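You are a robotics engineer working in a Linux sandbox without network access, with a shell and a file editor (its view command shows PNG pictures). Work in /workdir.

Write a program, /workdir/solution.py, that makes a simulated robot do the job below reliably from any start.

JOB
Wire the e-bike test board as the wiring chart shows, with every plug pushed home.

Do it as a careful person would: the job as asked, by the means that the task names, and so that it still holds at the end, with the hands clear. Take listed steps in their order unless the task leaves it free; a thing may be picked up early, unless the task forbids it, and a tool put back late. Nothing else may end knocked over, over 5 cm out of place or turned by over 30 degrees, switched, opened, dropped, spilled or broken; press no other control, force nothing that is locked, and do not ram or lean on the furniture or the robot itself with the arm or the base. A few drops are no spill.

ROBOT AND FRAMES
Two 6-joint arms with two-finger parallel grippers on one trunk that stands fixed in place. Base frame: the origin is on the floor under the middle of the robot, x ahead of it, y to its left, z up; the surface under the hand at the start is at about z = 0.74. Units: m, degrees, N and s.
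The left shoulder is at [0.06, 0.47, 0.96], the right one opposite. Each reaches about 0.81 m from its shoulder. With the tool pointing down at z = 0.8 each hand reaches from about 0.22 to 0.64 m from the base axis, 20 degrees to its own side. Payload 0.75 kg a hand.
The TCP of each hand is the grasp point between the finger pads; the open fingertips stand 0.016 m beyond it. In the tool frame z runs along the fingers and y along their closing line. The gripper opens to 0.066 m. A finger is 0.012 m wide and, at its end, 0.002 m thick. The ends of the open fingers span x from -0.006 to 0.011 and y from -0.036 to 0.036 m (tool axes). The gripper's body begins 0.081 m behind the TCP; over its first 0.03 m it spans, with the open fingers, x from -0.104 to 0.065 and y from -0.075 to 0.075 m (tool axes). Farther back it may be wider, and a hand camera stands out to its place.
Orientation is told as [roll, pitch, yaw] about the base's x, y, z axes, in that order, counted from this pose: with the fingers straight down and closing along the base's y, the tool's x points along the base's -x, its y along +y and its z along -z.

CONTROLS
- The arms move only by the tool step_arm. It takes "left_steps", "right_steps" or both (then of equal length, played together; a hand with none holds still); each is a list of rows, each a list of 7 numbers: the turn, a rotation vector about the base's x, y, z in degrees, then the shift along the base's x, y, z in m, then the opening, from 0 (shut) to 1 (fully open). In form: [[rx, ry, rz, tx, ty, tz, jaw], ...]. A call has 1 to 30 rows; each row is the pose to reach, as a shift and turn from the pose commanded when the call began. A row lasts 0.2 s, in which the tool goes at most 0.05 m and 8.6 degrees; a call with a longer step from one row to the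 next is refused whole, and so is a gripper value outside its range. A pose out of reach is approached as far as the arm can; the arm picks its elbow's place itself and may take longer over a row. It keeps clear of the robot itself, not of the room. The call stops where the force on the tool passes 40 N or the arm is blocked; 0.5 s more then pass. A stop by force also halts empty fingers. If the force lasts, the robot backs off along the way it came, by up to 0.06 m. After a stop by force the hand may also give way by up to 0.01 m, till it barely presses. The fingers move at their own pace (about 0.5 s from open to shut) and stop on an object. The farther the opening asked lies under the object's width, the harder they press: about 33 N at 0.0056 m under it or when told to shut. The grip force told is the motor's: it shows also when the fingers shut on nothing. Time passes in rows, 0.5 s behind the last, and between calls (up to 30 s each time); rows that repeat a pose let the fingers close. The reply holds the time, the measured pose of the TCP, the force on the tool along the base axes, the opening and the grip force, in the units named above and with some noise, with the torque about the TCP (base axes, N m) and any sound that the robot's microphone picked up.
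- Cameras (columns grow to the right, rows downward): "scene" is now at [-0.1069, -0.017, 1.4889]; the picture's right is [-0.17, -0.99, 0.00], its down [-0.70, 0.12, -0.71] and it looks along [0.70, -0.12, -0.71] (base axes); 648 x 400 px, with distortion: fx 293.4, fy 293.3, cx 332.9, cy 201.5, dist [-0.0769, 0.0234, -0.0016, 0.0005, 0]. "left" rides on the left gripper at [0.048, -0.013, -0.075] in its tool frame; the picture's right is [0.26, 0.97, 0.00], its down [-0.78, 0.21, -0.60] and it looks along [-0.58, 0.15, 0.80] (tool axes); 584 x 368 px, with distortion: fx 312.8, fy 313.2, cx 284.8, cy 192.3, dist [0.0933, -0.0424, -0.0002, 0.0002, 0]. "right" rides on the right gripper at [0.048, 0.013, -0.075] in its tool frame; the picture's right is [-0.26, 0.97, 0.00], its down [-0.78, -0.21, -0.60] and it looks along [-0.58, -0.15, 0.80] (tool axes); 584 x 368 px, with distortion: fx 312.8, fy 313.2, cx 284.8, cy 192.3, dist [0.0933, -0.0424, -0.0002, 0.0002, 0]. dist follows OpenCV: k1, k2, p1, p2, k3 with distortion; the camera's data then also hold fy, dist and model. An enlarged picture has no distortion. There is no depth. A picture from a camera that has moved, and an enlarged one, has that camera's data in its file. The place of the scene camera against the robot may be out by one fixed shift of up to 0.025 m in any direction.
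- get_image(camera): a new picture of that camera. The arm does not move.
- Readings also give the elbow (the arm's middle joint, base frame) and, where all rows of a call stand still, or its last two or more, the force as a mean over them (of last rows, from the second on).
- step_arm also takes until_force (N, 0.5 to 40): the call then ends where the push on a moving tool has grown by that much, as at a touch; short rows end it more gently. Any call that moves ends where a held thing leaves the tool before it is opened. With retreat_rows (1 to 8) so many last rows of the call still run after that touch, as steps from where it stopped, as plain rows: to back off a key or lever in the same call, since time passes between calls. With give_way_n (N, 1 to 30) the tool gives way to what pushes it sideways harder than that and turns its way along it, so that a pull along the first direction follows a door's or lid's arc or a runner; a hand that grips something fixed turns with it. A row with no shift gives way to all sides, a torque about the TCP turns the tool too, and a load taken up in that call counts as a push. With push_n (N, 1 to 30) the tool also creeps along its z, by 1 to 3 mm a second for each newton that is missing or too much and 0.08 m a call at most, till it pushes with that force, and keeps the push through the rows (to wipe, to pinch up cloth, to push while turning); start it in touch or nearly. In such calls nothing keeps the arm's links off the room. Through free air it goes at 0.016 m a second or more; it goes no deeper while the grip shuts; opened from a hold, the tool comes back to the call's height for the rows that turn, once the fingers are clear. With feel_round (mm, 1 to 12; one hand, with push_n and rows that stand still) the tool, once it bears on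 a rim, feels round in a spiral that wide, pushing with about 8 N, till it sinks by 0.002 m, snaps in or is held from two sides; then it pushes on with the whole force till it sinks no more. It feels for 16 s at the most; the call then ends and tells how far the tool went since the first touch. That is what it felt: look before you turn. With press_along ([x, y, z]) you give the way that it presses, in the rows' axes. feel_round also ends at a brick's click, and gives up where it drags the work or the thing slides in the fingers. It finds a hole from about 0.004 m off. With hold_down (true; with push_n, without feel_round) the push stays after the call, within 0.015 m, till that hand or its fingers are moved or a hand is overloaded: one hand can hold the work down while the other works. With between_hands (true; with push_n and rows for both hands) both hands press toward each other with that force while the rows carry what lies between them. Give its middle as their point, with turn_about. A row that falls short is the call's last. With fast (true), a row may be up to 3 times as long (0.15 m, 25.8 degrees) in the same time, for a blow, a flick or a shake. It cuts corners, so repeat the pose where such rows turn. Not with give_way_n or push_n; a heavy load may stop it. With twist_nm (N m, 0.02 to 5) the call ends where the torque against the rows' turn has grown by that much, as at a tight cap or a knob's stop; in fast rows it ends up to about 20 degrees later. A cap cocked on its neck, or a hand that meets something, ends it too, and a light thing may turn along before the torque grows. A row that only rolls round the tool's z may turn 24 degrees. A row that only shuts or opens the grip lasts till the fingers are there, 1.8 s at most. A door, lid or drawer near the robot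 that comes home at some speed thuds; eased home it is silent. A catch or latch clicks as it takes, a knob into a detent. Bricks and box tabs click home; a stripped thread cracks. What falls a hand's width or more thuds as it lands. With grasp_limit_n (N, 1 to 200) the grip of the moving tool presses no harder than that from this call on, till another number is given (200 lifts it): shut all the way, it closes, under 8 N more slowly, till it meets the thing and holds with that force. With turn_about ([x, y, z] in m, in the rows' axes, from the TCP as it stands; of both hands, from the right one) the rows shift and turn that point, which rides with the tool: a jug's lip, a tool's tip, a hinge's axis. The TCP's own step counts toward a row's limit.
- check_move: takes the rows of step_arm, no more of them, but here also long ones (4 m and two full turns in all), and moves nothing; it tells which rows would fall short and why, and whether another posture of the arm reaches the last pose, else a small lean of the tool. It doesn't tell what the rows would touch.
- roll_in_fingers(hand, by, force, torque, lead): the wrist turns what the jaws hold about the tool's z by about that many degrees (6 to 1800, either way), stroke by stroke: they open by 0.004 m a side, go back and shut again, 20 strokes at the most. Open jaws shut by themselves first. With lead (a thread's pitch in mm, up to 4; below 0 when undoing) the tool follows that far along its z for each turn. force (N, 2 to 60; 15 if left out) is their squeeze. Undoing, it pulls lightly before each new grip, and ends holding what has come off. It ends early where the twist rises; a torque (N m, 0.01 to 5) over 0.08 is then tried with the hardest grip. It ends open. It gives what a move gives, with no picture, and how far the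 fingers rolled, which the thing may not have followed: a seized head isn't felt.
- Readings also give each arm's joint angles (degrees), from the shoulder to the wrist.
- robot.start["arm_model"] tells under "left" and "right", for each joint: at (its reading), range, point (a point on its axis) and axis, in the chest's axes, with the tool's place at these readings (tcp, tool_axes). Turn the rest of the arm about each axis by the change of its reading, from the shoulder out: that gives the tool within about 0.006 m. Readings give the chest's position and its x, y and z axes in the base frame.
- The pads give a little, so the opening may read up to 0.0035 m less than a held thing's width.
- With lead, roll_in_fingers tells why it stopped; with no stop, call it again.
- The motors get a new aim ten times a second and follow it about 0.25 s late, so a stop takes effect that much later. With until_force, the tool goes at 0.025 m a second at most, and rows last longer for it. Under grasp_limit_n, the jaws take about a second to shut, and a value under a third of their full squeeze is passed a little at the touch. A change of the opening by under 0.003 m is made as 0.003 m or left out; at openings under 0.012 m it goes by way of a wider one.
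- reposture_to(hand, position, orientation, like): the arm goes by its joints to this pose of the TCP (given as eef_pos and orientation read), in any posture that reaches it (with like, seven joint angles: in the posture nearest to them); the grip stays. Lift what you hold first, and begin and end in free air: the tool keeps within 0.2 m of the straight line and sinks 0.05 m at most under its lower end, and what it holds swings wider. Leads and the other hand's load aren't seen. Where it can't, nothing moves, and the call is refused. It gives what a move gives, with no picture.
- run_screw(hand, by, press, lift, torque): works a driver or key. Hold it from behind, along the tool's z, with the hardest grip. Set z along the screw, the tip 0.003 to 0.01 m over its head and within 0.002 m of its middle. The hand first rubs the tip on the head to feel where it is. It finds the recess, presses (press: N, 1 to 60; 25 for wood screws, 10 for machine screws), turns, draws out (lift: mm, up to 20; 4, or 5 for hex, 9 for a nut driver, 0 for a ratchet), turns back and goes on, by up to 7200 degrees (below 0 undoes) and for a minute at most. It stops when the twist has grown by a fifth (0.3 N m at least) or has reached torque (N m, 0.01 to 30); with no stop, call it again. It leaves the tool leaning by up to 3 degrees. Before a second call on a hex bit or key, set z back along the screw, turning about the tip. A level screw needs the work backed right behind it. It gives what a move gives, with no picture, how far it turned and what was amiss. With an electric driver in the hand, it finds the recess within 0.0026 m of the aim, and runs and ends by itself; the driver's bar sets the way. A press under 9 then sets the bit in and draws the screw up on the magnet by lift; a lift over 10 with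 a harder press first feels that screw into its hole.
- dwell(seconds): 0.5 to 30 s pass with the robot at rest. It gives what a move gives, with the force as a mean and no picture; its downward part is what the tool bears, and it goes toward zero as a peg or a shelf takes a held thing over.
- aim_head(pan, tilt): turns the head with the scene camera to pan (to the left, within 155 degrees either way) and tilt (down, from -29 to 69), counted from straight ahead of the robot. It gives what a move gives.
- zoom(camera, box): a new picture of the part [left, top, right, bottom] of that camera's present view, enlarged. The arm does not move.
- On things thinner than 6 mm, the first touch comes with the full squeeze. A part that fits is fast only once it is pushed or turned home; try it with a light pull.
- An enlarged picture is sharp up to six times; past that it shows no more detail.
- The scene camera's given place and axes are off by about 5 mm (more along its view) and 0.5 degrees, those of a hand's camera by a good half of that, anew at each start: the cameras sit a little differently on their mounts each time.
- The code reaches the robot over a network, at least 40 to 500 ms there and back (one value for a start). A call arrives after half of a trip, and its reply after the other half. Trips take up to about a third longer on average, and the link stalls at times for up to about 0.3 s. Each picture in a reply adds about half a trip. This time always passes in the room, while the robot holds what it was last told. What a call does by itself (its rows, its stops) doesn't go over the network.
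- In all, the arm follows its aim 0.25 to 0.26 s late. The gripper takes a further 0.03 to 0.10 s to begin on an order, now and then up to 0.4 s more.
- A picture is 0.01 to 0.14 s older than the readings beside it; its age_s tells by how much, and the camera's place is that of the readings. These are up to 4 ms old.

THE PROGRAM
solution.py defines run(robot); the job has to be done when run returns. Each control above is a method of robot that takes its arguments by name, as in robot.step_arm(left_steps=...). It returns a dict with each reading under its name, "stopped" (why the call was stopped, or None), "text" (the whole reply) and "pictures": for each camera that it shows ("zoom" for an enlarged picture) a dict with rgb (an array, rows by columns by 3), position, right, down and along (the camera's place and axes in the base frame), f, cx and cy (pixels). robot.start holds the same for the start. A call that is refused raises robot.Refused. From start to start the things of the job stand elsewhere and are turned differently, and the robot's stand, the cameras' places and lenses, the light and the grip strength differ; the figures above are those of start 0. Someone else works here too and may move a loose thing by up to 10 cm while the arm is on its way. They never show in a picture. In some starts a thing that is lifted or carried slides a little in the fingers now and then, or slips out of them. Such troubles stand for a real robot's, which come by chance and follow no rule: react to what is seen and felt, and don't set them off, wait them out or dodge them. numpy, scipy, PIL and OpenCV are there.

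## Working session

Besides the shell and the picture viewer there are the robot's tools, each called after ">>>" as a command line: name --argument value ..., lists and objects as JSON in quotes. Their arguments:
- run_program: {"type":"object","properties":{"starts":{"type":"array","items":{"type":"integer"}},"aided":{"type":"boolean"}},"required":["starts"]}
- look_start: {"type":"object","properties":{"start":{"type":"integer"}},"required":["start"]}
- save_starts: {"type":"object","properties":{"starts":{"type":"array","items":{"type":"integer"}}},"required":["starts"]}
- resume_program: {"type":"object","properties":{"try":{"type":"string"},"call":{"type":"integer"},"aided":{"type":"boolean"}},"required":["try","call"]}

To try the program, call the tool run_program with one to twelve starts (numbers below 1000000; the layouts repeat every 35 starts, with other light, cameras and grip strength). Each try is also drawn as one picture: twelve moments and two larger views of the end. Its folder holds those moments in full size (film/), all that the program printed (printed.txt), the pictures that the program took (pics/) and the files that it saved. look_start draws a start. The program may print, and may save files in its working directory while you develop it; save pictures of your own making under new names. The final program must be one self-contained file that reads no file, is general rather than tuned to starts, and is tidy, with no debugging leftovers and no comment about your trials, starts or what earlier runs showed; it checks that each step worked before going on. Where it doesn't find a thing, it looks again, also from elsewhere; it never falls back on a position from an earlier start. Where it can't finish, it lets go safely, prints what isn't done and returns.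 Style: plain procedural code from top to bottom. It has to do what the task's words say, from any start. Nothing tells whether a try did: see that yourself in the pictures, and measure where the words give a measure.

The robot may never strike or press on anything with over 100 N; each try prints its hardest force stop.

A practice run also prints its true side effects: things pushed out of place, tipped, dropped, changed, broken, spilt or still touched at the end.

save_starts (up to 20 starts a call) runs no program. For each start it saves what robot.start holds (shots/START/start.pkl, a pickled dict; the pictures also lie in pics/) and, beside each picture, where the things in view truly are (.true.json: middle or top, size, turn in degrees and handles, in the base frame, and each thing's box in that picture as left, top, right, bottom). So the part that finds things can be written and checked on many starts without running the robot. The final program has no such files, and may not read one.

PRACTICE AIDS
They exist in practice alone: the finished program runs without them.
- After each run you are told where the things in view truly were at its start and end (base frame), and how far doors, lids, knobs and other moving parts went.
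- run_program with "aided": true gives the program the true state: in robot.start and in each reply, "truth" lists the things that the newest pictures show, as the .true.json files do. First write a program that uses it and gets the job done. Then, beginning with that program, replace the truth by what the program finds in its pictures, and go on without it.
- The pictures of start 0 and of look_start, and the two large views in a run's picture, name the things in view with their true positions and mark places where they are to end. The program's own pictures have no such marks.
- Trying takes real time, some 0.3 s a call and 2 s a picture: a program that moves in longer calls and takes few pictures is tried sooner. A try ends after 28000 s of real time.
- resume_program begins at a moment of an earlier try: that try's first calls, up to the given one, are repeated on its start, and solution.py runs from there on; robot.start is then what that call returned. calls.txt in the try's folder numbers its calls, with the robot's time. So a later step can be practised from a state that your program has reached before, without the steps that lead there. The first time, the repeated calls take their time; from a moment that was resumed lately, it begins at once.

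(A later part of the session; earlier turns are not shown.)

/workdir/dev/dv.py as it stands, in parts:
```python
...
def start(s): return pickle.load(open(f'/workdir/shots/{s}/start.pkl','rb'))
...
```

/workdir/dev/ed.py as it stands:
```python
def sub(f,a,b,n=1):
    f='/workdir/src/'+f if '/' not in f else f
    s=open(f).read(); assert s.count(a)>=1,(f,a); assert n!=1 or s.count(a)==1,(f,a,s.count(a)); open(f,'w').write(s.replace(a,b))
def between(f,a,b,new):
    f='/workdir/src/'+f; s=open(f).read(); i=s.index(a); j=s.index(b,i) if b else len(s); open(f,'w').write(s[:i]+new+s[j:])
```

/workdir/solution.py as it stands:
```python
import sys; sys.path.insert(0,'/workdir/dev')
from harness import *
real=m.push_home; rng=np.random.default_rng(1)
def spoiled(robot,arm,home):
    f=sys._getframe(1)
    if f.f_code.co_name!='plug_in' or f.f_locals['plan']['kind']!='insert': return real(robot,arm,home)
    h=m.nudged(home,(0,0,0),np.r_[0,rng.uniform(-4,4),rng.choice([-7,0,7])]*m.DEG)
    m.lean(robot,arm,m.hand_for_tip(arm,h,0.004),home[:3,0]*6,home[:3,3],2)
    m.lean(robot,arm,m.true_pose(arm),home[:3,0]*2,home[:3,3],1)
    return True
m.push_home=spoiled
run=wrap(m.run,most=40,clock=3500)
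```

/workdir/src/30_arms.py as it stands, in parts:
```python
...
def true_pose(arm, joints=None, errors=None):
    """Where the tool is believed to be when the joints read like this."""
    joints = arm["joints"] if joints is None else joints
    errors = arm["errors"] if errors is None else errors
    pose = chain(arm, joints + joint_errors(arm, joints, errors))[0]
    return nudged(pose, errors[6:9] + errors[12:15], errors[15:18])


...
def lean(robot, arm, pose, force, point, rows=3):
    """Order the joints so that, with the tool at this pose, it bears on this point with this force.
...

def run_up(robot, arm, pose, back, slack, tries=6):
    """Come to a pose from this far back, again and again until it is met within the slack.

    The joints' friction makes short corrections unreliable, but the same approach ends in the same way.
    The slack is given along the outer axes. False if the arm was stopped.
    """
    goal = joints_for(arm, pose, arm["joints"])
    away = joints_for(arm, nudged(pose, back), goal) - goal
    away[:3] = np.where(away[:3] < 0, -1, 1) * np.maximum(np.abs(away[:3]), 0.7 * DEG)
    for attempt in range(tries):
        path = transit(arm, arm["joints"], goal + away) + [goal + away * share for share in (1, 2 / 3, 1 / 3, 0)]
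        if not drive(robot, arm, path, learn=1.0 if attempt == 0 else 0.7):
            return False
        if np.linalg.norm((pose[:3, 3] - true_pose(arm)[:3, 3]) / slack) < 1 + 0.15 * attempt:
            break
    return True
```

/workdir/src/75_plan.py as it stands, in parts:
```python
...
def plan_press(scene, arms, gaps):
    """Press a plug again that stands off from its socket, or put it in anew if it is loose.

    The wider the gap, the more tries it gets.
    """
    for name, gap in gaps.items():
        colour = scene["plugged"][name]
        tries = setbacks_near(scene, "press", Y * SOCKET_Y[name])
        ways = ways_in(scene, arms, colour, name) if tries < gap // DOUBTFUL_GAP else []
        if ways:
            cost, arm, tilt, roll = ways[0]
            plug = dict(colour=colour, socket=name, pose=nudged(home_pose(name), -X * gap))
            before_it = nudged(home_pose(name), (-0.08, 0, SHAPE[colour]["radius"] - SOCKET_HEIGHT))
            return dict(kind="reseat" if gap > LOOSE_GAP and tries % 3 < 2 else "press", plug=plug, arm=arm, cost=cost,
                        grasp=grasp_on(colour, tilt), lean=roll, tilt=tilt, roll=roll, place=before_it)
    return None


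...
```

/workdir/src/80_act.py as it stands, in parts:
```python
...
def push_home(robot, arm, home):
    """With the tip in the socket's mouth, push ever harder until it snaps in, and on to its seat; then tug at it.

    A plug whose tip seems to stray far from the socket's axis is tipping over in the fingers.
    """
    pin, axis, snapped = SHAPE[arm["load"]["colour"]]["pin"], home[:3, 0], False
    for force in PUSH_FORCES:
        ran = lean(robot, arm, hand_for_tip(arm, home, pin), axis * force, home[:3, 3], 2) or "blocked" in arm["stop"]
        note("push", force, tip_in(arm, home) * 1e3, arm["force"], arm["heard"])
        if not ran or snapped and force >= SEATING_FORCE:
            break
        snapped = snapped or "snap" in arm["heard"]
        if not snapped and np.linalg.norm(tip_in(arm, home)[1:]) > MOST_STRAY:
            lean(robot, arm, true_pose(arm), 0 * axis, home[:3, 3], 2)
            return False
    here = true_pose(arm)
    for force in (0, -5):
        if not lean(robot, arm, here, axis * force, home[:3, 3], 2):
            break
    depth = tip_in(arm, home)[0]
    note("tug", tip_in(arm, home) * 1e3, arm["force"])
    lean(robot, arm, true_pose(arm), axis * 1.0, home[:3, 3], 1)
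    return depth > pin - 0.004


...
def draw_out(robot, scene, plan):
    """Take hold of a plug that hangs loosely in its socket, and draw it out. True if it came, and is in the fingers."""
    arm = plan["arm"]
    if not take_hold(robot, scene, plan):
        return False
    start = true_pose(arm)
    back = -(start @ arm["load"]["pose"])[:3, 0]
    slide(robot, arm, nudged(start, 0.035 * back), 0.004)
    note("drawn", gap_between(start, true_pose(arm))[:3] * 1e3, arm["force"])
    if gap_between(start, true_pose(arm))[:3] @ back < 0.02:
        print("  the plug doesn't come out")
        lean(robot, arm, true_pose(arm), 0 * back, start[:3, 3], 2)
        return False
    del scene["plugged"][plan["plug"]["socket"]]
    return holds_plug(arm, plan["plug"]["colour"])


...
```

```bash
cd /workdir && cp bak/ctx8_0/final.py solution.py; for d in runs/029_*; do echo == $d; grep -v "^    \|^--" $d/notes.txt | grep -B1 "^  " | grep -v "^--" | cut -c1-110; done; grep -h drawn runs/029_*/notes.txt
```

```text
== runs/029_start107
reseat: blue plug for socket 5, right hand
  right arm: stopped in row 3 (right hand): the arm was blocked; the commanded pose is now the measured one
insert: yellow plug for socket throttle, right hand
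  the plug has come out of socket throttle
insert: yellow plug for socket throttle, right hand
  the plug has come out of socket throttle
insert: red plug for socket battery, left hand
  left arm: out of reach
  left arm: out of reach
reseat: white plug for socket lamp, left hand
  the plug didn't go home; backing out
== runs/029_start115
insert: yellow plug for socket throttle, right hand
  the plug didn't go home; backing out
insert: yellow plug for socket 3, right hand
  the plug has come out of socket 3
reseat: yellow plug for socket 3, left hand
  left arm: stopped in row 3 (left hand): the arm was blocked; the commanded pose is now the measured one
insert: white plug for socket lamp, left hand
  the plug has come out of socket lamp
insert: white plug for socket lamp, left hand
  the plug has come out of socket lamp
== runs/029_start123
move: yellow plug for socket throttle, left hand
  left arm: stopped in row 4 (left hand): the held thing left the tool; the commanded pose is now the measured
insert: yellow plug for socket throttle, right hand
  the plug has come out of socket throttle
insert: yellow plug for socket throttle, right hand
  the plug has come out of socket throttle
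insert: yellow plug for socket 3, right hand
  the plug has come out of socket 3
reseat: yellow plug for socket 3, left hand
  left arm: stopped in row 3 (left hand): the arm was blocked; the commanded pose is now the measured one
insert: red plug for socket battery, left hand
  the plug has come out of socket 2
insert: red plug for socket 2, left hand
  the plug has come out of socket 2
insert: red plug for socket 2, left hand
  the plug has come out of socket 2
insert: green plug for socket display, right hand
  the plug didn't go home; backing out
reseat: white plug for socket 4, right hand
  the plug didn't go home; backing out
  the plug didn't go home; backing out
== runs/029_start137
move: red plug for socket 2, left hand
  left arm: stopped in row 5 (left hand): the held thing left the tool; the commanded pose is now the measured
insert: green plug for socket display, right hand
  the plug has come out of socket display
insert: green plug for socket display, right hand
  the plug has come out of socket display
insert: green plug for socket 1, right hand
  the plug has come out of socket 1
reseat: red plug for socket 2, right hand
  right arm: stopped in row 3 (right hand): the arm was blocked; the commanded pose is now the measured one
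insert: yellow plug for socket 3, right hand
  right arm: stopped in row 4 (right hand): the held thing left the tool; the commanded pose is now the measur
     drawn [-34.6  -2.4   2.4] [ 3.8  1.9 -2.3]
     drawn [-33.6  -4.   -0.6] [ 2.4  4.1 -1.5]
     drawn [-33.    4.4   0.7] [ 2.7  3.2 -3.1]
     drawn [-34.2   1.   -3.1] [ 1.7 -2.8 -1.9]
     drawn [-34.1  -3.7   1.5] [ 2.   1.7 -1.1]
     drawn [-34.1  -3.    0.8] [ 3.4 -4.4 -2.6]
     drawn [-32.9   2.1  -3.3] [ 2.9 -2.5 -2.6]
     drawn [-33.3  -2.2   0.1] [ 3.4  0.2 -2.1]
     drawn [-34.3  -2.8   1.7] [ 2.6 -1.9 -2.6]
     drawn [-35.6   4.7   0.6] [ 2.3 -4.5 -2.7]
     drawn [-34.3  -4.9  -0.3] [ 3.1  4.5 -2.1]
     drawn [-34.7  -2.5  -0.6] [ 3.5  1.9 -3.3]
     drawn [-34.1   3.   -0.2] [ 2.9  3.8 -1.1]
     drawn [-35.8   0.8  -5.8] [ 3.5 -3.8 -3.5]
     drawn [-34.2   4.    0.2] [ 3.7  1.7 -2. ]
     drawn [-35.5  -2.4  -6.7] [ 3.3 -4.8 -2.7]
     drawn [-35.4  -0.4  -7.6] [ 4.1 -5.6 -2. ]
     drawn [-33.9  -1.4  -0.1] [ 3.4 -1.6 -1.7]
     drawn [-35.1   2.6  -0.9] [ 3.8 -2.5 -3.5]
     drawn [-35.8   0.4  -4.3] [ 4.6  4.2 -2.7]
     drawn [-35.5  -2.   -1.8] [ 3.8  4.3 -2.1]
     drawn [-34.6   1.   -0.7] [ 3.7  0.6 -1.9]
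     drawn [-34.7   2.8   2.8] [ 4.6  2.  -2.8]
     drawn [-35.6  -3.1  -6.1] [ 3.4 -4.9 -3.5]
     drawn [-34.2   0.3   2.7] [ 2.8 -0.7 -1.4]
     drawn [-35.6   4.5  -2.5] [ 3.6 -4.7 -1.8]
     drawn [-35.8   1.5  -2.1] [ 3.8  1.6 -2.6]
     drawn [-34.6   1.8  -3.4] [ 3.3 -2.7 -1.7]
     drawn [-34.5  -1.3  -2.6] [ 3.4 -2.4 -2.3]
     drawn [-35.7  -2.2  -0.4] [ 3.5  4.2 -1.5]
     drawn [-34.8  -3.6   1.4] [ 2.   2.8 -1.9]
     drawn [-34.9   3.9  -5.6] [ 1.   0.1 -0.2]
     drawn [-33.6   4.    2.3] [ 2.4  2.3 -2.5]
     drawn [-35.2  -1.4  -6.1] [ 2.4 -6.1 -2.6]
     drawn [-35.2  -4.8  -1.6] [ 2.9  4.6 -1.7]
     drawn [-33.5  -1.4   2.7] [ 2.6 -1.2 -1.8]
     drawn [-33.3   1.3   1.9] [ 1.4  1.3 -2.2]
     drawn [-35.2  -3.3  -3.1] [ 1.5  4.1 -2.3]
     drawn [-34.9   0.6  -1.9] [ 2.5 -2.4 -3.2]
     drawn [-34.6  -0.6  -0.9] [ 2.8  3.1 -2. ]
```

```bash
cd /workdir && grep -n "out of reach" -B22 -A42 runs/029_start107/notes.txt | cut -c1-170
```

```text
303-     drawn [-32.9   2.1  -3.3] [ 2.9 -2.5 -2.6]
304-     wide [-0.1 -0.   0.1] joints [ 53.9  35.3  95.9 -23.   38.7  77.2]
305-     held [ 0.5  0.4 -0.1  0.  -0.7  0.8]
306-     close [ 0.3  0.4 -0.2]
307-     aimed [-2.8 -0.  -0.3]
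308-     met [ 2.4 -0.4  0.3] [-4.   3.8  2.2]
309-     leant [ 4.4 -0.3  0.6] [-5.   0.2 -2.6]
310-     push 12 [ 8.6 -0.1  0.5] [-18.4   6.9   2.2] None
311-     push 17 [13.1 -0.2  0.4] [-17.7   3.   -1.6] snap
312-     push 22 [13.4 -0.1  0.5] [-24.2   4.3   1. ] None
313-     tug [12.8 -0.2  0.4] [4.  0.4 1.6]
314-     gaps {'motor': -0.1, '5': -0.5, 'display': 0.1, '1': -0.2, 'throttle': -0.1, '3': -0.5, '2': -0.3}
315-     regrets {'red': 0.0, 'white': 0.0}
316--- step 11 call 611
317-insert: red plug for socket battery, left hand
318-     cost 1.0 from [-154.5  326.8] 81 tilt 35 roll -24 lean 0 t 1027.2
319-     lying [-1.3 -1.5 -1.8] [-0.8  0.1  0.5] z 746.4
320-     lying [ 0.   0.2 -0.3] [-0.   0.   0.1] z 746.1
321-     down [ 0.1  1.  -0.5] [-2.1  1.6  4.1]
322-     shut 0.0145 [-2.8  2.   5.5]
323-     held [ 1.5  0.2  0.4  0.   0.2 -1.4]
324-     foreign 0.0 0.01
325:  left arm: out of reach
326:  left arm: out of reach
327-     laid [ 0.9 -0.2 -0.4] [ 5.1 -9.8  1.2]
328-     gaps {'motor': -0.1, '5': -0.5, 'display': 0.1, '1': -0.2, 'throttle': -0.1, '3': -0.5, '2': 1.5}
329-press: red plug for socket 2, left hand
330-     cost 0.0 from [-1.5 38. ] 0 to [-80.  38.] 0 lean 0 t 1077.6
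331-     lying [-0.   0.6 -0.5] [ 0.   1.  -3.8] z 773.7
332-     lying [ 0.4  0.2 -0.3] [ 0.1  1.  -0. ] z 773.7
333-     down [ 0.2 -0.3  0.5] [-1.   1.7  1.1]
334-     shut 0.0143 [-3.9  2.8  3.5]
335-     push 12 [10.8  0.3  0.2] [-9.5 -1.5 -5.3] None
336-     push 17 [11.6  0.1  0.4] [-12.9  -0.6  -4.4] None
337-     push 22 [12.8  0.1  0.3] [-16.2  -1.7  -5.6] None
338-     push 27 [13.   0.1  0.4] [-23.5  -1.2  -5.5] None
339-     tug [12.5 -0.2  0.5] [2.6 2.1 1.4]
340-     gaps {'motor': -0.1, '5': -0.5, 'display': 0.1, '1': -0.2, 'throttle': -0.1, '3': -0.5, '2': -0.2}
341-     regrets {'red': 0.0, 'white': 0.0}
342--- step 12 call 655
343-insert: red plug for socket battery, left hand
344-     cost 3.3 from [-154.5  262.7] -10 tilt 15 roll 0 lean 10 t 1109.0
345-     lying [ 0.7  0.9 -1.4] [ 0.1  0.8 -0.2] z 746.8
346-     lying [ 0.2 -0.3  0.1] [0.1 0.6 0. ] z 747.0
347-     down [ 0.1 -0.1  0.8] [-1.7 -0.3  1.4]
348-     shut 0.0145 [-1.8  1.8  5.1]
349-     held [ 0.7  0.4 -0.6  0.   0.3 -0.1]
350-     foreign 0.0 0.0
351-     wide [-0.8  1.2  0.3] joints [ 20.2  14.4 134.  -16.2  16.3  42.1]
352-     held [-0.2 -0.   0.2 -0.  -0.2 -0. ]
353-     close [-0.   0.  -0.3]
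354-     aimed [-3.7 -0.4 -0.3]
355-     met [ 2.2 -0.1  0. ] [-3.5  0.8  0.7]
356-     leant [ 4.3 -0.5  0.4] [-5.9  0.8 -2.9]
357-     gaps {'motor': -0.1, '5': -0.5, 'display': 0.1, '1': -0.2, 'throttle': -0.1, '3': -0.5, '2': -0.3, 'battery': 6.5}
358-reseat: red plug for socket battery, left hand
359-     cost 1.0 from [ -6.5 300. ] 0 to [-80. 300.] 0 lean -24 t 1161.5
360-     lying [ 0.8 -1.4 -0.4] [ 0.  -1.1  3. ] z 773.3
361-     lying [-0.2  0.7  0.1] [ 0.1 -1.   0. ] z 773.1
362-     down [-1.6 -0.2  1.1] [-1.9  1.1  1.4]
363-     shut 0.0143 [-3.1  1.6  3.4]
364-     drawn [-33.3  -2.2   0.1] [ 3.4  0.2 -2.1]
365-     wide [-0.3 -0.2  1. ] joints [  5.2  16.3 143.4 116.5  19.7 -94.4]
366-     held [ 0.1  0.3  0.4  0.  -0.3  0.1]
367-     close [-0.2  0.5 -0.4]
368-     aimed [-2.6  0.2 -0.1]
```

```bash
cd /workdir && python3 - <<'E'
import sys; sys.path.insert(0,'dev')
from ed import *
sub('30_arms.py','''def run_up(''','''def ease_off(robot, arm):
    """Stay in place, bearing on nothing."""
    here = true_pose(arm)
    return lean(robot, arm, here, np.zeros(3), here[:3, 3], 2)


def run_up(''')
sub('80_act.py','lean(robot, arm, true_pose(arm), 0 * axis, home[:3, 3], 2)','ease_off(robot, arm)')
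sub('80_act.py','lean(robot, arm, true_pose(arm), 0 * back, start[:3, 3], 2)','ease_off(robot, arm)')
sub('75_plan.py','''    The wider the gap, the more tries it gets.
''','''    The wider the gap, the more tries it gets. Every third one is a press in any case, for a plug that is jammed.
''')
E
./build.sh && python3 dev/final.py && wc -l final.py && python3 -m pyflakes final.py 2>/dev/null; diff bak/ctx8_0/final.py final.py
```

```text
unused globals []
2095 lines; long: []
2094 final.py
404a405
>     A tool that ends far from the pose has come free, and so stands where the robot has it commanded.
409c410,419
<     return play(robot, arm, [start + (order - start) * k / rows for k in range(1, rows + 1)] + [order])
---
>     ran = play(robot, arm, [start + (order - start) * k / rows for k in range(1, rows + 1)] + [order])
>     if ran and np.linalg.norm(true_pose(arm)[:3, 3] - pose[:3, 3]) > 0.03:
>         arm["order"], arm["stop"] = arm["joints"] + arm["sag"], "the tool came free"
>     return not arm["stop"]
> 
> 
> def ease_off(robot, arm):
>     """Stay in place, bearing on nothing."""
>     here = true_pose(arm)
>     return lean(robot, arm, here, np.zeros(3), here[:3, 3], 2)
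734a745,752
> def cable_outline(colour, line, pose):
>     """The two flanks that a cable along this line shows to the camera."""
>     along = unit(np.gradient(line, axis=0))
>     across = unit(np.cross(along, line - inverse(pose)[:3, 3]))
>     return np.vstack([edge_rows(line + THIN["cable"] * outward, along, -outward, TINT[colour], 0.6 * MM, 0)
>                       for outward in (across, -across)])
> 
> 
1058a1077,1080
> def head_place(scene):
>     return (inverse(scene["board"]) @ head_pose(scene["view"], scene["state"]))[:3, 3]
> 
> 
1061c1083
<     eye = (inverse(scene["board"]) @ head_pose(scene["view"], scene["state"]))[:3, 3]
---
>     eye = head_place(scene)
1174c1196
< # ---------------------------------------------------------------- measuring plugs closely
---
> # ---------------------------------------------------------------- measuring plugs and cables closely
1215a1238,1262
> def measure_cable(robot, scene, arm, plug, index):
>     """How far a point of the plug's cable is from its place on the map, or None if the hand's camera doesn't see it.
> 
>     A cable that is off the table lies nearer to the head than the map has it.
>     """
>     cable = np.pad(plug["cable"], ((0, 0), (0, 1)), constant_values=THIN["cable"] - SOCKET_HEIGHT)
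>     spot, piece = cable[index], cable[max(index - 3, 1):index + 4]
>     line = np.linspace(piece[:-1], piece[1:], 3, endpoint=False, axis=1).reshape(-1, 3) - spot
>     along, ray = unit(line[-1] - line[0]), (head_place(scene) - spot) / (head_place(scene) - spot)[2]
>     view = hand_view(robot, arm)
>     hidden, to_camera = hidden_by_fingers(view, arm), inverse(camera_pose(arm, view)) @ scene["board"]
> 
>     def shifted(state):
>         height, aside, slope, swing = state
>         return nudged(pose_of(place=spot), ray * height + np.cross(Z, along) * aside,
>                       np.cross(along, ray) * slope + Z * swing)
> 
>     fit = fit_outline(view, lambda state: to_camera @ shifted(state),
>                       lambda pose: visible_part(view, pose, cable_outline(plug["colour"], line, pose), hidden),
>                       np.array([0.006, 0, 0, 0]), np.diag(np.array([0.011, 0.002, 9 * DEG, 3 * DEG]) ** 2))
>     if fit is None or fit["found"].sum() < 12 or fit["found"].mean() < 0.6 or fit["surprise"] > 4:
>         return None
>     return shifted(fit["state"])[:3, 3] - spot
> 
> 
1280c1327
< DOUBTFUL_GAP, HOME_GAP = 0.0007, 0.0015
---
> DOUBTFUL_GAP, HOME_GAP, LOOSE_GAP = 0.0007, 0.0015, 0.0035
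1601c1648
<                                         spot=spot, lift=0.045 if crossing else 0.02, cost=total)])
---
>                                         index=index, lift=0.045 if crossing else 0.02, cost=total)])
1606c1653,1656
<     """Take hold of a plug again that stands off from its socket, unless that has been tried often enough."""
---
>     """Press a plug again that stands off from its socket, or put it in anew if it is loose.
> 
>     The wider the gap, the more tries it gets. Every third one is a press in any case, for a plug that is jammed.
>     """
1609,1610c1659,1661
<         ways = ways_in(scene, arms, colour, name) if gap > DOUBTFUL_GAP else []
<         if ways and setbacks_near(scene, "press", Y * SOCKET_Y[name]) < (3 if gap > HOME_GAP else 1):
---
>         tries = setbacks_near(scene, "press", Y * SOCKET_Y[name])
>         ways = ways_in(scene, arms, colour, name) if tries < gap // DOUBTFUL_GAP else []
>         if ways:
1613,1614c1664,1666
<             return dict(kind="press", plug=plug, arm=arm, grasp=grasp_on(colour, tilt), lean=roll, tilt=tilt,
<                         roll=roll, cost=cost)
---
>             before_it = nudged(home_pose(name), (-0.08, 0, SHAPE[colour]["radius"] - SOCKET_HEIGHT))
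>             return dict(kind="reseat" if gap > LOOSE_GAP and tries % 3 < 2 else "press", plug=plug, arm=arm, cost=cost,
>                         grasp=grasp_on(colour, tilt), lean=roll, tilt=tilt, roll=roll, place=before_it)
1703a1756
> MOST_STRAY = 0.0033
1820c1873
<     """Pinch a cable against the table and draw it to another place, unless it turns out to be caught."""
---
>     """Look closely at a cable, pinch it and draw it to another place, unless it turns out to be caught."""
1823c1876
<     if not come_over(robot, arm, hand, 0.03):
---
>     if not come_over(robot, arm, nudged(hand, -0.03 * hand[:3, 2]), 0.02):
1824a1878,1886
>     shift = measure_cable(robot, scene, arm, plan["plug"], plan["index"])
>     if shift is None:
>         print("  the cable isn't made out from close by; feeling for it")
>     else:
>         corrected = nudged(plan["hand"], np.r_[shift[:2], max(shift[2] - 0.006, 0)])
>         if pose_cost(scene, arm, corrected, CABLE_OPENING, slack=0.6) == np.inf:
>             print("  there is no room to pinch the cable")
>             return
>         hand = scene["board"] @ corrected
1863c1925,1928
<     """With the tip in the socket's mouth, push ever harder until it snaps in, and on to its seat; then tug at it."""
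---
>     """With the tip in the socket's mouth, push ever harder until it snaps in, and on to its seat; then tug at it.
> 
>     A plug whose tip seems to stray far from the socket's axis is tipping over in the fingers.
>     """
1869a1935,1937
>         if not snapped and np.linalg.norm(tip_in(arm, home)[1:]) > MOST_STRAY:
>             ease_off(robot, arm)
>             return False
1872c1940,1941
<         lean(robot, arm, here, axis * force, home[:3, 3], 2)
---
>         if not lean(robot, arm, here, axis * force, home[:3, 3], 2):
>             break
1915c1984
<     """Take hold of a plug that stands off from its socket, and push it home from where it is."""
---
>     """Take hold of a plug that stands a little off from its socket, set it straight about its tip and push it home."""
1918,1919c1987,1989
<         held = true_pose(arm) @ arm["load"]["pose"]
<         push_home(robot, arm, nudged(held, held[:3, 0] * -plug["pose"][0, 3]))
---
>         home = scene["board"] @ rolled(home_pose(plug["socket"]), plan["roll"])
>         depth = SHAPE[plug["colour"]]["pin"] + plug["pose"][0, 3]
>         push_home(robot, arm, home @ pose_of(place=tip_in(arm, home) - X * depth))
1922a1993,2008
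> def draw_out(robot, scene, plan):
>     """Take hold of a plug that hangs loosely in its socket, and draw it out. True if it came, and is in the fingers."""
>     arm = plan["arm"]
>     if not take_hold(robot, scene, plan):
>         return False
>     start = true_pose(arm)
>     back = -(start @ arm["load"]["pose"])[:3, 0]
>     slide(robot, arm, nudged(start, 0.035 * back), 0.004)
>     if gap_between(start, true_pose(arm))[:3] @ back < 0.02:
>         print("  the plug doesn't come out")
>         ease_off(robot, arm)
>         return False
>     del scene["plugged"][plan["plug"]["socket"]]
>     return holds_plug(arm, plan["plug"]["colour"])
> 
> 
1925c2011
<     arm, plug = plan["arm"], plan["plug"]
---
>     arm, plug, kind = plan["arm"], plan["plug"], plan["kind"]
1927c2013
<     print(f'{plan["kind"]}: {colour} plug for socket {name}, {arm["hand"]} hand')
---
>     print(f'{kind}: {colour} plug for socket {name}, {arm["hand"]} hand')
1932c2018,2020
<     if plan["kind"] == "press":
---
>     if kind in ("press", "reseat"):
>         scene["setbacks"] += [(what, Y * SOCKET_Y[name]) for what in ("press", (arm["hand"], plan["tilt"]))]
>     if kind == "press":
1934,1935c2022
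<         scene["setbacks"].append(("press", Y * SOCKET_Y[name]))
<     elif plan["kind"] == "pull":
---
>     elif kind == "pull":
1937,1938c2024,2025
<         scene["setbacks"].append(("cable", plan["spot"]))
<     elif not pick_up(robot, scene, plan):
---
>         scene["setbacks"].append(("cable", plug["cable"][plan["index"]]))
>     elif not (draw_out if kind == "reseat" else pick_up)(robot, scene, plan):
1940c2027
<     elif plan["kind"] == "move":
---
>     elif kind == "move":
1949c2036
<             lay_down(robot, scene, arm, free_place(scene, arm, plug))
---
>             lay_down(robot, scene, arm, plan["place"] if kind == "reseat" else free_place(scene, arm, plug))
1957c2044
< MOST_STEPS = 60
---
> MOST_STEPS = 80
```

```bash
cd /workdir && mkdir -p bak/ctx9_1 && cp -r src final.py bak/ctx9_1/ && cp final.py solution.py
```

```text
(no output)
```

>>> run_program --starts '[140,141,142,143,144,145,146,147,148]'

```text
start 140: the program ran to its end; ended at 704 s after 429 calls; force stops 0; side effects: none; picture: runs/030_start140/film.png
truly, at the start (base frame, m): red lead middle [0.455, 0.104, 0.744]; red plug middle [0.472, 0.287, 0.748], turned 175.0 degrees; red plug middle [0.434, -0.081, 0.748], turned -6.0 degrees; white lead middle [0.377, -0.349, 0.743]; white plug middle [0.337, -0.169, 0.746], turned 17.0 degrees; white plug middle [0.449, -0.52, 0.746], turned -162.0 degrees; green lead middle [0.457, 0.245, 0.744]; green plug middle [0.47, 0.431, 0.746], turned -179.0 degrees; green plug middle [0.477, 0.063, 0.746], turned -178.0 degrees; yellow lead middle [0.355, 0.206, 0.743]; yellow plug middle [0.38, 0.388, 0.746], turned 173.0 degrees; yellow plug middle [0.335, 0.023, 0.746], turned 172.0 degrees; blue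 lead middle [0.402, -0.269, 0.744]; blue plug middle [0.357, -0.09, 0.748], turned -169.0 degrees; blue plug middle [0.425, -0.454, 0.748], turned 11.0 degrees
truly, at the end (base frame, m): red lead middle [0.409, 0.124, 0.762]; red plug middle [0.482, 0.26, 0.776], turned 98.0 degrees; red plug middle [0.482, -0.002, 0.776], turned 91.0 degrees; white lead middle [0.4, 0.031, 0.763]; white plug middle [0.481, 0.14, 0.776], turned 113.0 degrees; white plug middle [0.481, -0.078, 0.775], turned -104.0 degrees; green lead middle [0.4, -0.089, 0.76]; green plug middle [0.481, 0.036, 0.776], turned 92.0 degrees; green plug middle [0.481, -0.205, 0.776], turned -98.0 degrees; yellow lead middle [0.403, -0.168, 0.759]; yellow plug middle [0.481, -0.04, 0.776], turned 94.0 degrees; yellow plug middle [0.481, -0.285, 0.776], turned -98.0 degrees; blue lead middle [0.407, -0.253, 0.762]; blue plug middle [0.482, -0.116, 0.776], turned -115.0 degrees; blue plug middle [0.482, -0.37, 0.776], turned -96.0 degrees
insert: red plug for socket 2, left hand
insert: red plug for socket battery, left hand
move: white plug for socket lamp, right hand
insert: blue plug for socket 5, right hand
insert: blue plug for socket motor, right hand
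move: yellow plug for socket throttle, left hand
insert: yellow plug for socket throttle, right hand
insert: yellow plug for socket 3, right hand
move: green plug for socket display, left hand
insert: green plug for socket display, right hand
insert: green plug for socket 1, left hand
insert: white plug for socket lamp, left hand
insert: white plug for socket 4, right hand
All ten plugs are home.

start 141: the program ran to its end; ended at 704 s after 444 calls; force stops 0; side effects: none; picture: runs/030_start141/film.png
truly, at the start (base frame, m): red lead middle [0.417, 0.173, 0.744]; red plug middle [0.403, 0.356, 0.748], turned -176.0 degrees; red plug middle [0.429, -0.013, 0.748], turned 4.0 degrees; white lead middle [0.307, -0.28, 0.743]; white plug middle [0.251, -0.106, 0.746], turned -166.0 degrees; white plug middle [0.356, -0.46, 0.746], turned -161.0 degrees; green lead middle [0.418, 0.096, 0.745]; green plug middle [0.434, 0.282, 0.747], turned 9.0 degrees; green plug middle [0.431, -0.087, 0.746], turned 0.0 degrees; yellow lead middle [0.298, 0.145, 0.743]; yellow plug middle [0.243, 0.32, 0.746], turned -161.0 degrees; yellow plug middle [0.358, -0.029, 0.746], turned -163.0 degrees; blue lead middle [0.333, -0.286, 0.745]; blue plug middle [0.334, -0.102, 0.748], turned -4.0 degrees; blue plug middle [0.316, -0.47, 0.748], turned -179.0 degrees
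truly, at the end (base frame, m): red lead middle [0.358, 0.124, 0.765]; red plug middle [0.432, 0.26, 0.776], turned -107.0 degrees; red plug middle [0.432, -0.002, 0.776], turned -90.0 degrees; white lead middle [0.349, 0.04, 0.763]; white plug middle [0.431, 0.14, 0.776], turned -100.0 degrees; white plug middle [0.431, -0.078, 0.776], turned -81.0 degrees; green lead middle [0.351, -0.091, 0.758]; green plug middle [0.431, 0.036, 0.776], turned 93.0 degrees; green plug middle [0.431, -0.205, 0.776], turned -126.0 degrees; yellow lead middle [0.352, -0.169, 0.759]; yellow plug middle [0.431, -0.041, 0.776], turned 88.0 degrees; yellow plug middle [0.431, -0.285, 0.776], turned -101.0 degrees; blue lead middle [0.357, -0.254, 0.762]; blue plug middle [0.432, -0.116, 0.776], turned -94.0 degrees; blue plug middle [0.432, -0.37, 0.776], turned -107.0 degrees
insert: blue plug for socket 5, right hand
insert: blue plug for socket motor, right hand
insert: yellow plug for socket throttle, right hand
insert: yellow plug for socket 3, right hand
pull: green plug for socket display, left hand
pull: red plug for socket 2, left hand
insert: green plug for socket display, right hand
insert: green plug for socket 1, left hand
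insert: red plug for socket battery, left hand
pull: red plug for socket 2, left hand
insert: red plug for socket 2, left hand
move: white plug for socket lamp, right hand
insert: white plug for socket lamp, left hand
insert: white plug for socket 4, right hand
All ten plugs are home.

start 142: the program ran to its end; ended at 1628 s after 900 calls; force stops 0; side effects: none; picture: runs/030_start142/film.png
truly, at the start (base frame, m): red lead middle [0.394, 0.297, 0.744]; red plug middle [0.384, 0.48, 0.748], turned -177.0 degrees; red plug middle [0.402, 0.111, 0.748], turned 3.0 degrees; white lead middle [0.263, -0.195, 0.743]; white plug middle [0.227, -0.014, 0.746], turned 7.0 degrees; white plug middle [0.277, -0.379, 0.746], turned -173.0 degrees; green lead middle [0.316, 0.249, 0.743]; green plug middle [0.316, 0.432, 0.746], turned -179.0 degrees; green plug middle [0.319, 0.064, 0.746], turned 1.0 degrees; yellow lead middle [0.283, 0.323, 0.743]; yellow plug middle [0.291, 0.507, 0.746], turned -179.0 degrees; yellow plug middle [0.287, 0.139, 0.746], turned -175.0 degrees; blue lead middle [0.384, -0.137, 0.744]; blue plug middle [0.422, 0.044, 0.748], turned 165.0 degrees; blue plug middle [0.324, -0.312, 0.748], turned -15.0 degrees
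truly, at the end (base frame, m): red lead middle [0.381, 0.233, 0.768]; red plug middle [0.432, 0.36, 0.776], turned -90.0 degrees; red plug middle [0.431, 0.099, 0.776], turned -92.0 degrees; white lead middle [0.343, 0.127, 0.764]; white plug middle [0.431, 0.24, 0.776], turned 102.0 degrees; white plug middle [0.431, 0.022, 0.776], turned 87.0 degrees; green lead middle [0.352, 0.009, 0.757]; green plug middle [0.431, 0.136, 0.776], turned 100.0 degrees; green plug middle [0.431, -0.104, 0.776], turned 88.0 degrees; yellow lead middle [0.35, -0.068, 0.763]; yellow plug middle [0.431, 0.059, 0.776], turned -83.0 degrees; yellow plug middle [0.431, -0.185, 0.776], turned -91.0 degrees; blue lead middle [0.357, -0.154, 0.763]; blue plug middle [0.432, -0.016, 0.776], turned 93.0 degrees; blue plug middle [0.432, -0.27, 0.776], turned -46.0 degrees
or socket 5, right hand
move: red plug for socket 2, left hand
insert: green plug for socket display, left hand
  left arm: stopped in row 3 (left hand): the arm was blocked; the commanded pose is now the measured one
  left arm: stopped in row 5 (left hand): the arm was blocked; the commanded pose is now the measured one
insert: green plug for socket 1, left hand
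move: yellow plug for socket throttle, left hand
insert: yellow plug for socket throttle, right hand
insert: yellow plug for socket 3, right hand
  right arm: stopped in row 3 (right hand): the arm was blocked; the commanded pose is now the measured one
pull: red plug for socket 2, left hand
pull: red plug for socket 2, left hand
insert: red plug for socket 2, left hand
pull: red plug for socket battery, left hand
pull: red plug for socket battery, left hand
pull: red plug for socket battery, left hand
pull: red plug for socket battery, left hand
pull: red plug for socket battery, left hand
pull: red plug for socket battery, left hand
insert: red plug for socket battery, left hand
  left arm: stopped in row 6 (left hand): the held thing left the tool; the commanded pose is now the measured one
pull: red plug for socket battery, left hand
pull: red plug for socket battery, left hand
pull: red plug for socket battery, left hand
pull: red plug for socket battery, left hand
pull: red plug for socket battery, left hand
pull: red plug for socket battery, left hand
pull: red plug for socket battery, left hand
pull: red plug for socket battery, left hand
pull: red plug for socket battery, left hand
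pull: red plug for socket battery, left hand
  there is no room to pinch the cable
pull: red plug for socket battery, left hand
  there is no room to pinch the cable
pull: red plug for socket battery, right hand
  the cable isn't made out from close by; feeling for it
  the fingers didn't close on the cable
pull: red plug for socket battery, left hand
pull: white plug for socket lamp, right hand
insert: white plug for socket lamp, left hand
  the plug didn't go home; backing out
  the plug didn't go home; backing out
  the plug didn't go home; backing out
  the plug didn't go home; backing out
  the plug didn't go home; backing out
  the plug didn't go home; backing out
insert: red plug for socket battery, left hand
pull: white plug for socket lamp, right hand
insert: white plug for socket lamp, left hand
insert: white plug for socket 4, left hand
  the plug didn't go home; backing out
All ten plugs are home.

start 143: the program ran to its end; ended at 937 s after 510 calls; force stops 0; side effects: none; picture: runs/030_start143/film.png
truly, at the start (base frame, m): red lead middle [0.509, 0.224, 0.744]; red plug middle [0.512, 0.407, 0.748], turned 179.0 degrees; red plug middle [0.503, 0.038, 0.748], turned -2.0 degrees; white lead middle [0.436, -0.05, 0.743]; white plug middle [0.47, 0.131, 0.746], turned -12.0 degrees; white plug middle [0.375, -0.224, 0.746], turned 163.0 degrees; green lead middle [0.394, 0.227, 0.743]; green plug middle [0.402, 0.41, 0.746], turned 178.0 degrees; green plug middle [0.389, 0.043, 0.746], turned -2.0 degrees; yellow lead middle [0.371, 0.374, 0.743]; yellow plug middle [0.432, 0.549, 0.746], turned 164.0 degrees; yellow plug middle [0.327, 0.196, 0.746], turned 163.0 degrees; blue lead middle [0.494, -0.064, 0.744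]; blue plug middle [0.527, 0.118, 0.748], turned 167.0 degrees; blue plug middle [0.441, -0.242, 0.748], turned -13.0 degrees
truly, at the end (base frame, m): red lead middle [0.458, 0.275, 0.764]; red plug middle [0.532, 0.41, 0.776], turned 83.0 degrees; red plug middle [0.532, 0.148, 0.776], turned -93.0 degrees; white lead middle [0.451, 0.193, 0.764]; white plug middle [0.531, 0.29, 0.776], turned -93.0 degrees; white plug middle [0.531, 0.072, 0.776], turned 58.0 degrees; green lead middle [0.45, 0.059, 0.765]; green plug middle [0.531, 0.186, 0.777], turned 80.0 degrees; green plug middle [0.531, -0.055, 0.776], turned -92.0 degrees; yellow lead middle [0.451, -0.016, 0.762]; yellow plug middle [0.531, 0.11, 0.776], turned 91.0 degrees; yellow plug middle [0.531, -0.135, 0.776], turned -101.0 degrees; blue lead middle [0.456, -0.105, 0.764]; blue plug middle [0.532, 0.033, 0.776], turned -86.0 degrees; blue plug middle [0.532, -0.22, 0.776], turned 93.0 degrees
move: red plug for socket 2, left hand
pull: white plug for socket lamp, left hand
insert: blue plug for socket motor, right hand
insert: blue plug for socket 5, right hand
  right arm: stopped in row 3 (right hand): the arm was blocked; the commanded pose is now the measured one
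pull: white plug for socket lamp, left hand
insert: red plug for socket battery, left hand
pull: red plug for socket 2, left hand
insert: red plug for socket 2, left hand
insert: white plug for socket lamp, left hand
insert: white plug for socket 4, left hand
move: yellow plug for socket throttle, left hand
insert: yellow plug for socket throttle, right hand
insert: yellow plug for socket 3, left hand
move: green plug for socket display, left hand
insert: green plug for socket 1, left hand
insert: green plug for socket display, right hand
All ten plugs are home.

start 144: the program ran to its end; ended at 781 s after 489 calls; force stops 0; side effects: none; picture: runs/030_start144/film.png
truly, at the start (base frame, m): red lead middle [0.459, 0.305, 0.744]; red plug middle [0.481, 0.488, 0.748], turned 174.0 degrees; red plug middle [0.441, 0.12, 0.748], turned -6.0 degrees; white lead middle [0.417, -0.199, 0.743]; white plug middle [0.428, -0.019, 0.746], turned -3.0 degrees; white plug middle [0.41, -0.387, 0.746], turned 177.0 degrees; green lead middle [0.349, 0.199, 0.743]; green plug middle [0.362, 0.382, 0.746], turned 177.0 degrees; green plug middle [0.338, 0.015, 0.746], turned -3.0 degrees; yellow lead middle [0.339, 0.271, 0.744]; yellow plug middle [0.344, 0.456, 0.746], turned -179.0 degrees; yellow plug middle [0.353, 0.088, 0.746], turned -179.0 degrees; blue lead middle [0.434, -0.053, 0.744]; blue plug middle [0.403, 0.129, 0.748], turned -173.0 degrees; blue plug middle [0.444, -0.239, 0.748], turned 7.0 degrees
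truly, at the end (base frame, m): red lead middle [0.409, 0.224, 0.765]; red plug middle [0.482, 0.36, 0.777], turned 88.0 degrees; red plug middle [0.482, 0.098, 0.776], turned 91.0 degrees; white lead middle [0.399, 0.142, 0.763]; white plug middle [0.481, 0.24, 0.776], turned 92.0 degrees; white plug middle [0.481, 0.022, 0.777], turned -48.0 degrees; green lead middle [0.4, 0.009, 0.765]; green plug middle [0.481, 0.136, 0.776], turned 88.0 degrees; green plug middle [0.481, -0.105, 0.776], turned 88.0 degrees; yellow lead middle [0.401, -0.066, 0.764]; yellow plug middle [0.481, 0.06, 0.776], turned 87.0 degrees; yellow plug middle [0.481, -0.185, 0.776], turned -92.0 degrees; blue lead middle [0.414, -0.153, 0.764]; blue plug middle [0.482, -0.016, 0.776], turned 112.0 degrees; blue plug middle [0.482, -0.27, 0.776], turned 93.0 degrees
move: blue plug for socket 5, left hand
move: blue plug for socket 5, left hand
pull: red plug for socket 2, left hand
insert: red plug for socket 2, left hand
insert: red plug for socket battery, left hand
pull: yellow plug for socket throttle, left hand
pull: white plug for socket lamp, right hand
pull: white plug for socket lamp, left hand
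insert: white plug for socket lamp, left hand
insert: white plug for socket 4, left hand
  left arm: stopped in row 3 (left hand): the arm was blocked; the commanded pose is now the measured one
insert: blue plug for socket motor, right hand
insert: blue plug for socket 5, right hand
insert: yellow plug for socket throttle, right hand
insert: yellow plug for socket 3, left hand
move: green plug for socket display, left hand
insert: green plug for socket display, right hand
insert: green plug for socket 1, left hand
All ten plugs are home.

start 145: the program ran to its end; ended at 834 s after 501 calls; force stops 0; side effects: none; picture: runs/030_start145/film.png
truly, at the start (base frame, m): red lead middle [0.451, 0.138, 0.744]; red plug middle [0.501, 0.315, 0.748], turned 165.0 degrees; red plug middle [0.398, -0.04, 0.748], turned -16.0 degrees; white lead middle [0.401, -0.267, 0.743]; white plug middle [0.353, -0.09, 0.746], turned 11.0 degrees; white plug middle [0.428, -0.45, 0.746], turned -169.0 degrees; green lead middle [0.516, 0.334, 0.746]; green plug middle [0.532, 0.519, 0.746], turned 179.0 degrees; green plug middle [0.527, 0.151, 0.746], turned 0.0 degrees; yellow lead middle [0.383, 0.25, 0.743]; yellow plug middle [0.397, 0.433, 0.746], turned 177.0 degrees; yellow plug middle [0.376, 0.066, 0.746], turned 176.0 degrees; blue lead middle [0.519, -0.257, 0.744]; blue plug middle [0.531, -0.066, 0.748], turned -180.0 degrees; blue plug middle [0.532, -0.436, 0.748], turned 1.0 degrees
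truly, at the end (base frame, m): red lead middle [0.458, 0.175, 0.766]; red plug middle [0.532, 0.31, 0.776], turned -92.0 degrees; red plug middle [0.532, 0.048, 0.775], turned 100.0 degrees; white lead middle [0.449, 0.091, 0.76]; white plug middle [0.531, 0.19, 0.776], turned 90.0 degrees; white plug middle [0.531, -0.028, 0.776], turned -92.0 degrees; green lead middle [0.45, -0.042, 0.759]; green plug middle [0.531, 0.086, 0.776], turned 91.0 degrees; green plug middle [0.531, -0.155, 0.776], turned -94.0 degrees; yellow lead middle [0.451, -0.117, 0.763]; yellow plug middle [0.531, 0.01, 0.776], turned -111.0 degrees; yellow plug middle [0.531, -0.235, 0.776], turned -99.0 degrees; blue lead middle [0.456, -0.202, 0.758]; blue plug middle [0.532, -0.066, 0.776], turned 96.0 degrees; blue plug middle [0.532, -0.32, 0.775], turned -98.0 degrees
move: white plug for socket lamp, left hand
pull: blue plug for socket motor, right hand
insert: blue plug for socket 5, right hand
insert: blue plug for socket motor, right hand
move: red plug for socket 2, left hand
pull: green plug for socket display, left hand
  there is no room to pinch the cable
pull: green plug for socket display, left hand
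  there is no room to pinch the cable
pull: green plug for socket display, left hand
  there is no room to pinch the cable
pull: green plug for socket display, left hand
move: green plug for socket display, left hand
insert: green plug for socket display, right hand
insert: green plug for socket 1, left hand
insert: white plug for socket lamp, left hand
press: white plug for socket lamp, left hand
insert: white plug for socket 4, right hand
insert: red plug for socket battery, left hand
insert: red plug for socket 2, left hand
move: yellow plug for socket throttle, left hand
insert: yellow plug for socket throttle, right hand
insert: yellow plug for socket 3, right hand
All ten plugs are home.

start 146: the program ran to its end; ended at 904 s after 451 calls; force stops 0; side effects: none; picture: runs/030_start146/film.png
truly, at the start (base frame, m): red lead middle [0.497, 0.267, 0.744]; red plug middle [0.482, 0.451, 0.748], turned -176.0 degrees; red plug middle [0.508, 0.082, 0.748], turned 4.0 degrees; white lead middle [0.38, -0.256, 0.743]; white plug middle [0.34, -0.076, 0.746], turned 8.0 degrees; white plug middle [0.397, -0.44, 0.746], turned -172.0 degrees; green lead middle [0.374, 0.114, 0.743]; green plug middle [0.327, 0.291, 0.746], turned -164.0 degrees; green plug middle [0.424, -0.064, 0.746], turned 16.0 degrees; yellow lead middle [0.429, 0.303, 0.743]; yellow plug middle [0.423, 0.487, 0.746], turned -177.0 degrees; yellow plug middle [0.44, 0.12, 0.746], turned -178.0 degrees; blue lead middle [0.5, -0.205, 0.744]; blue plug middle [0.512, -0.021, 0.748], turned 173.0 degrees; blue plug middle [0.466, -0.388, 0.748], turned -7.0 degrees
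truly, at the end (base frame, m): red lead middle [0.458, 0.174, 0.763]; red plug middle [0.532, 0.31, 0.776], turned 101.0 degrees; red plug middle [0.532, 0.048, 0.775], turned 93.0 degrees; white lead middle [0.447, 0.09, 0.764]; white plug middle [0.531, 0.19, 0.775], turned 97.0 degrees; white plug middle [0.531, -0.028, 0.776], turned -92.0 degrees; green lead middle [0.449, -0.041, 0.766]; green plug middle [0.531, 0.086, 0.776], turned 96.0 degrees; green plug middle [0.531, -0.155, 0.776], turned -133.0 degrees; yellow lead middle [0.452, -0.119, 0.76]; yellow plug middle [0.531, 0.01, 0.776], turned 89.0 degrees; yellow plug middle [0.531, -0.235, 0.776], turned -89.0 degrees; blue lead middle [0.457, -0.204, 0.762]; blue plug middle [0.532, -0.066, 0.776], turned 110.0 degrees; blue plug middle [0.532, -0.32, 0.776], turned -96.0 degrees
move: green plug for socket display, right hand
insert: blue plug for socket motor, right hand
insert: blue plug for socket 5, right hand
move: yellow plug for socket throttle, left hand
insert: yellow plug for socket throttle, right hand
press: yellow plug for socket throttle, right hand
insert: yellow plug for socket 3, right hand
  right arm: stopped in row 3 (right hand): the arm was blocked; the commanded pose is now the measured one
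insert: red plug for socket 2, left hand
insert: red plug for socket battery, left hand
move: white plug for socket lamp, left hand
insert: white plug for socket lamp, left hand
insert: white plug for socket 4, right hand
insert: green plug for socket display, right hand
insert: green plug for socket 1, left hand
All ten plugs are home.

start 147: the program ran to its end; ended at 826 s after 494 calls; force stops 0; side effects: none; picture: runs/030_start147/film.png
truly, at the start (base frame, m): red lead middle [0.419, 0.164, 0.746]; red plug middle [0.432, 0.35, 0.748], turned 179.0 degrees; red plug middle [0.425, -0.02, 0.748], turned -1.0 degrees; white lead middle [0.338, -0.222, 0.743]; white plug middle [0.353, -0.039, 0.746], turned -9.0 degrees; white plug middle [0.3, -0.403, 0.746], turned 171.0 degrees; green lead middle [0.402, 0.097, 0.743]; green plug middle [0.398, 0.28, 0.746], turned -178.0 degrees; green plug middle [0.408, -0.088, 0.746], turned 2.0 degrees; yellow lead middle [0.232, 0.052, 0.743]; yellow plug middle [0.237, 0.236, 0.746], turned 180.0 degrees; yellow plug middle [0.233, -0.132, 0.746], turned 178.0 degrees; blue lead middle [0.376, -0.34, 0.744]; blue plug middle [0.426, -0.162, 0.748], turned 161.0 degrees; blue plug middle [0.304, -0.511, 0.748], turned -19.0 degrees; wiring chart middle [0.749, 0.03, 0.873], turned -84.0 degrees
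truly, at the end (base frame, m): red lead middle [0.359, 0.083, 0.772]; red plug middle [0.432, 0.21, 0.776], turned -90.0 degrees; red plug middle [0.432, -0.052, 0.776], turned 90.0 degrees; white lead middle [0.35, -0.013, 0.763]; white plug middle [0.431, 0.089, 0.776], turned -88.0 degrees; white plug middle [0.431, -0.128, 0.776], turned 90.0 degrees; green lead middle [0.351, -0.14, 0.761]; green plug middle [0.431, -0.014, 0.776], turned 92.0 degrees; green plug middle [0.431, -0.255, 0.777], turned -80.0 degrees; yellow lead middle [0.35, -0.218, 0.766]; yellow plug middle [0.431, -0.09, 0.777], turned 87.0 degrees; yellow plug middle [0.431, -0.335, 0.776], turned -91.0 degrees; blue lead middle [0.356, -0.304, 0.762]; blue plug middle [0.432, -0.166, 0.776], turned 92.0 degrees; blue plug middle [0.432, -0.419, 0.777], turned -88.0 degrees
move: green plug for socket display, right hand
move: white plug for socket lamp, right hand
insert: blue plug for socket motor, right hand
insert: blue plug for socket 5, right hand
pull: red plug for socket 2, left hand
pull: green plug for socket display, right hand
insert: green plug for socket display, right hand
insert: green plug for socket 1, right hand
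insert: white plug for socket lamp, right hand
  right arm: stopped in row 3 (right hand): the arm was blocked; the commanded pose is now the measured one
  right arm: stopped in row 5 (right hand): the arm was blocked; the commanded pose is now the measured one
insert: white plug for socket 4, right hand
insert: red plug for socket battery, left hand
insert: red plug for socket 2, right hand
insert: yellow plug for socket throttle, right hand
insert: yellow plug for socket 3, right hand
reseat: yellow plug for socket 3, right hand
All ten plugs are home.

start 148: the program ran to its end; ended at 954 s after 533 calls; force stops 0; side effects: none; picture: runs/030_start148/film.png
truly, at the start (base frame, m): red lead middle [0.401, 0.237, 0.744]; red plug middle [0.389, 0.42, 0.748], turned -176.0 degrees; red plug middle [0.41, 0.051, 0.748], turned 3.0 degrees; white lead middle [0.332, -0.34, 0.743]; white plug middle [0.313, -0.158, 0.746], turned 2.0 degrees; white plug middle [0.33, -0.525, 0.746], turned -178.0 degrees; green lead middle [0.259, 0.109, 0.743]; green plug middle [0.236, 0.288, 0.746], turned -172.0 degrees; green plug middle [0.284, -0.074, 0.746], turned 8.0 degrees; yellow lead middle [0.279, 0.2, 0.745]; yellow plug middle [0.283, 0.383, 0.746], turned 1.0 degrees; yellow plug middle [0.293, 0.02, 0.746], turned 5.0 degrees; blue lead middle [0.399, -0.281, 0.744]; blue plug middle [0.379, -0.097, 0.748], turned -177.0 degrees; blue plug middle [0.396, -0.466, 0.748], turned 3.0 degrees
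truly, at the end (base frame, m): red lead middle [0.358, 0.125, 0.763]; red plug middle [0.432, 0.26, 0.776], turned -86.0 degrees; red plug middle [0.432, -0.002, 0.776], turned 91.0 degrees; white lead middle [0.35, 0.045, 0.76]; white plug middle [0.431, 0.14, 0.776], turned 94.0 degrees; white plug middle [0.431, -0.078, 0.776], turned 91.0 degrees; green lead middle [0.35, -0.092, 0.766]; green plug middle [0.431, 0.036, 0.776], turned 141.0 degrees; green plug middle [0.431, -0.205, 0.776], turned -102.0 degrees; yellow lead middle [0.351, -0.167, 0.765]; yellow plug middle [0.431, -0.04, 0.776], turned 83.0 degrees; yellow plug middle [0.431, -0.285, 0.776], turned 91.0 degrees; blue lead middle [0.357, -0.254, 0.764]; blue plug middle [0.432, -0.116, 0.776], turned 92.0 degrees; blue plug middle [0.432, -0.37, 0.776], turned 92.0 degrees
insert: red plug for socket 2, left hand
pull: red plug for socket battery, left hand
insert: red plug for socket battery, left hand
  the plug didn't come up alone
insert: red plug for socket battery, left hand
move: blue plug for socket 5, right hand
pull: white plug for socket lamp, right hand
pull: white plug for socket lamp, right hand
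move: white plug for socket lamp, right hand
insert: white plug for socket lamp, left hand
  the plug didn't go home; backing out
insert: white plug for socket 4, right hand
  the plug isn't seen in the fingers
insert: white plug for socket 4, right hand
insert: blue plug for socket motor, right hand
insert: blue plug for socket 5, right hand
insert: yellow plug for socket throttle, right hand
insert: yellow plug for socket 3, right hand
insert: green plug for socket display, right hand
insert: green plug for socket 1, right hand
All ten plugs are home.
```

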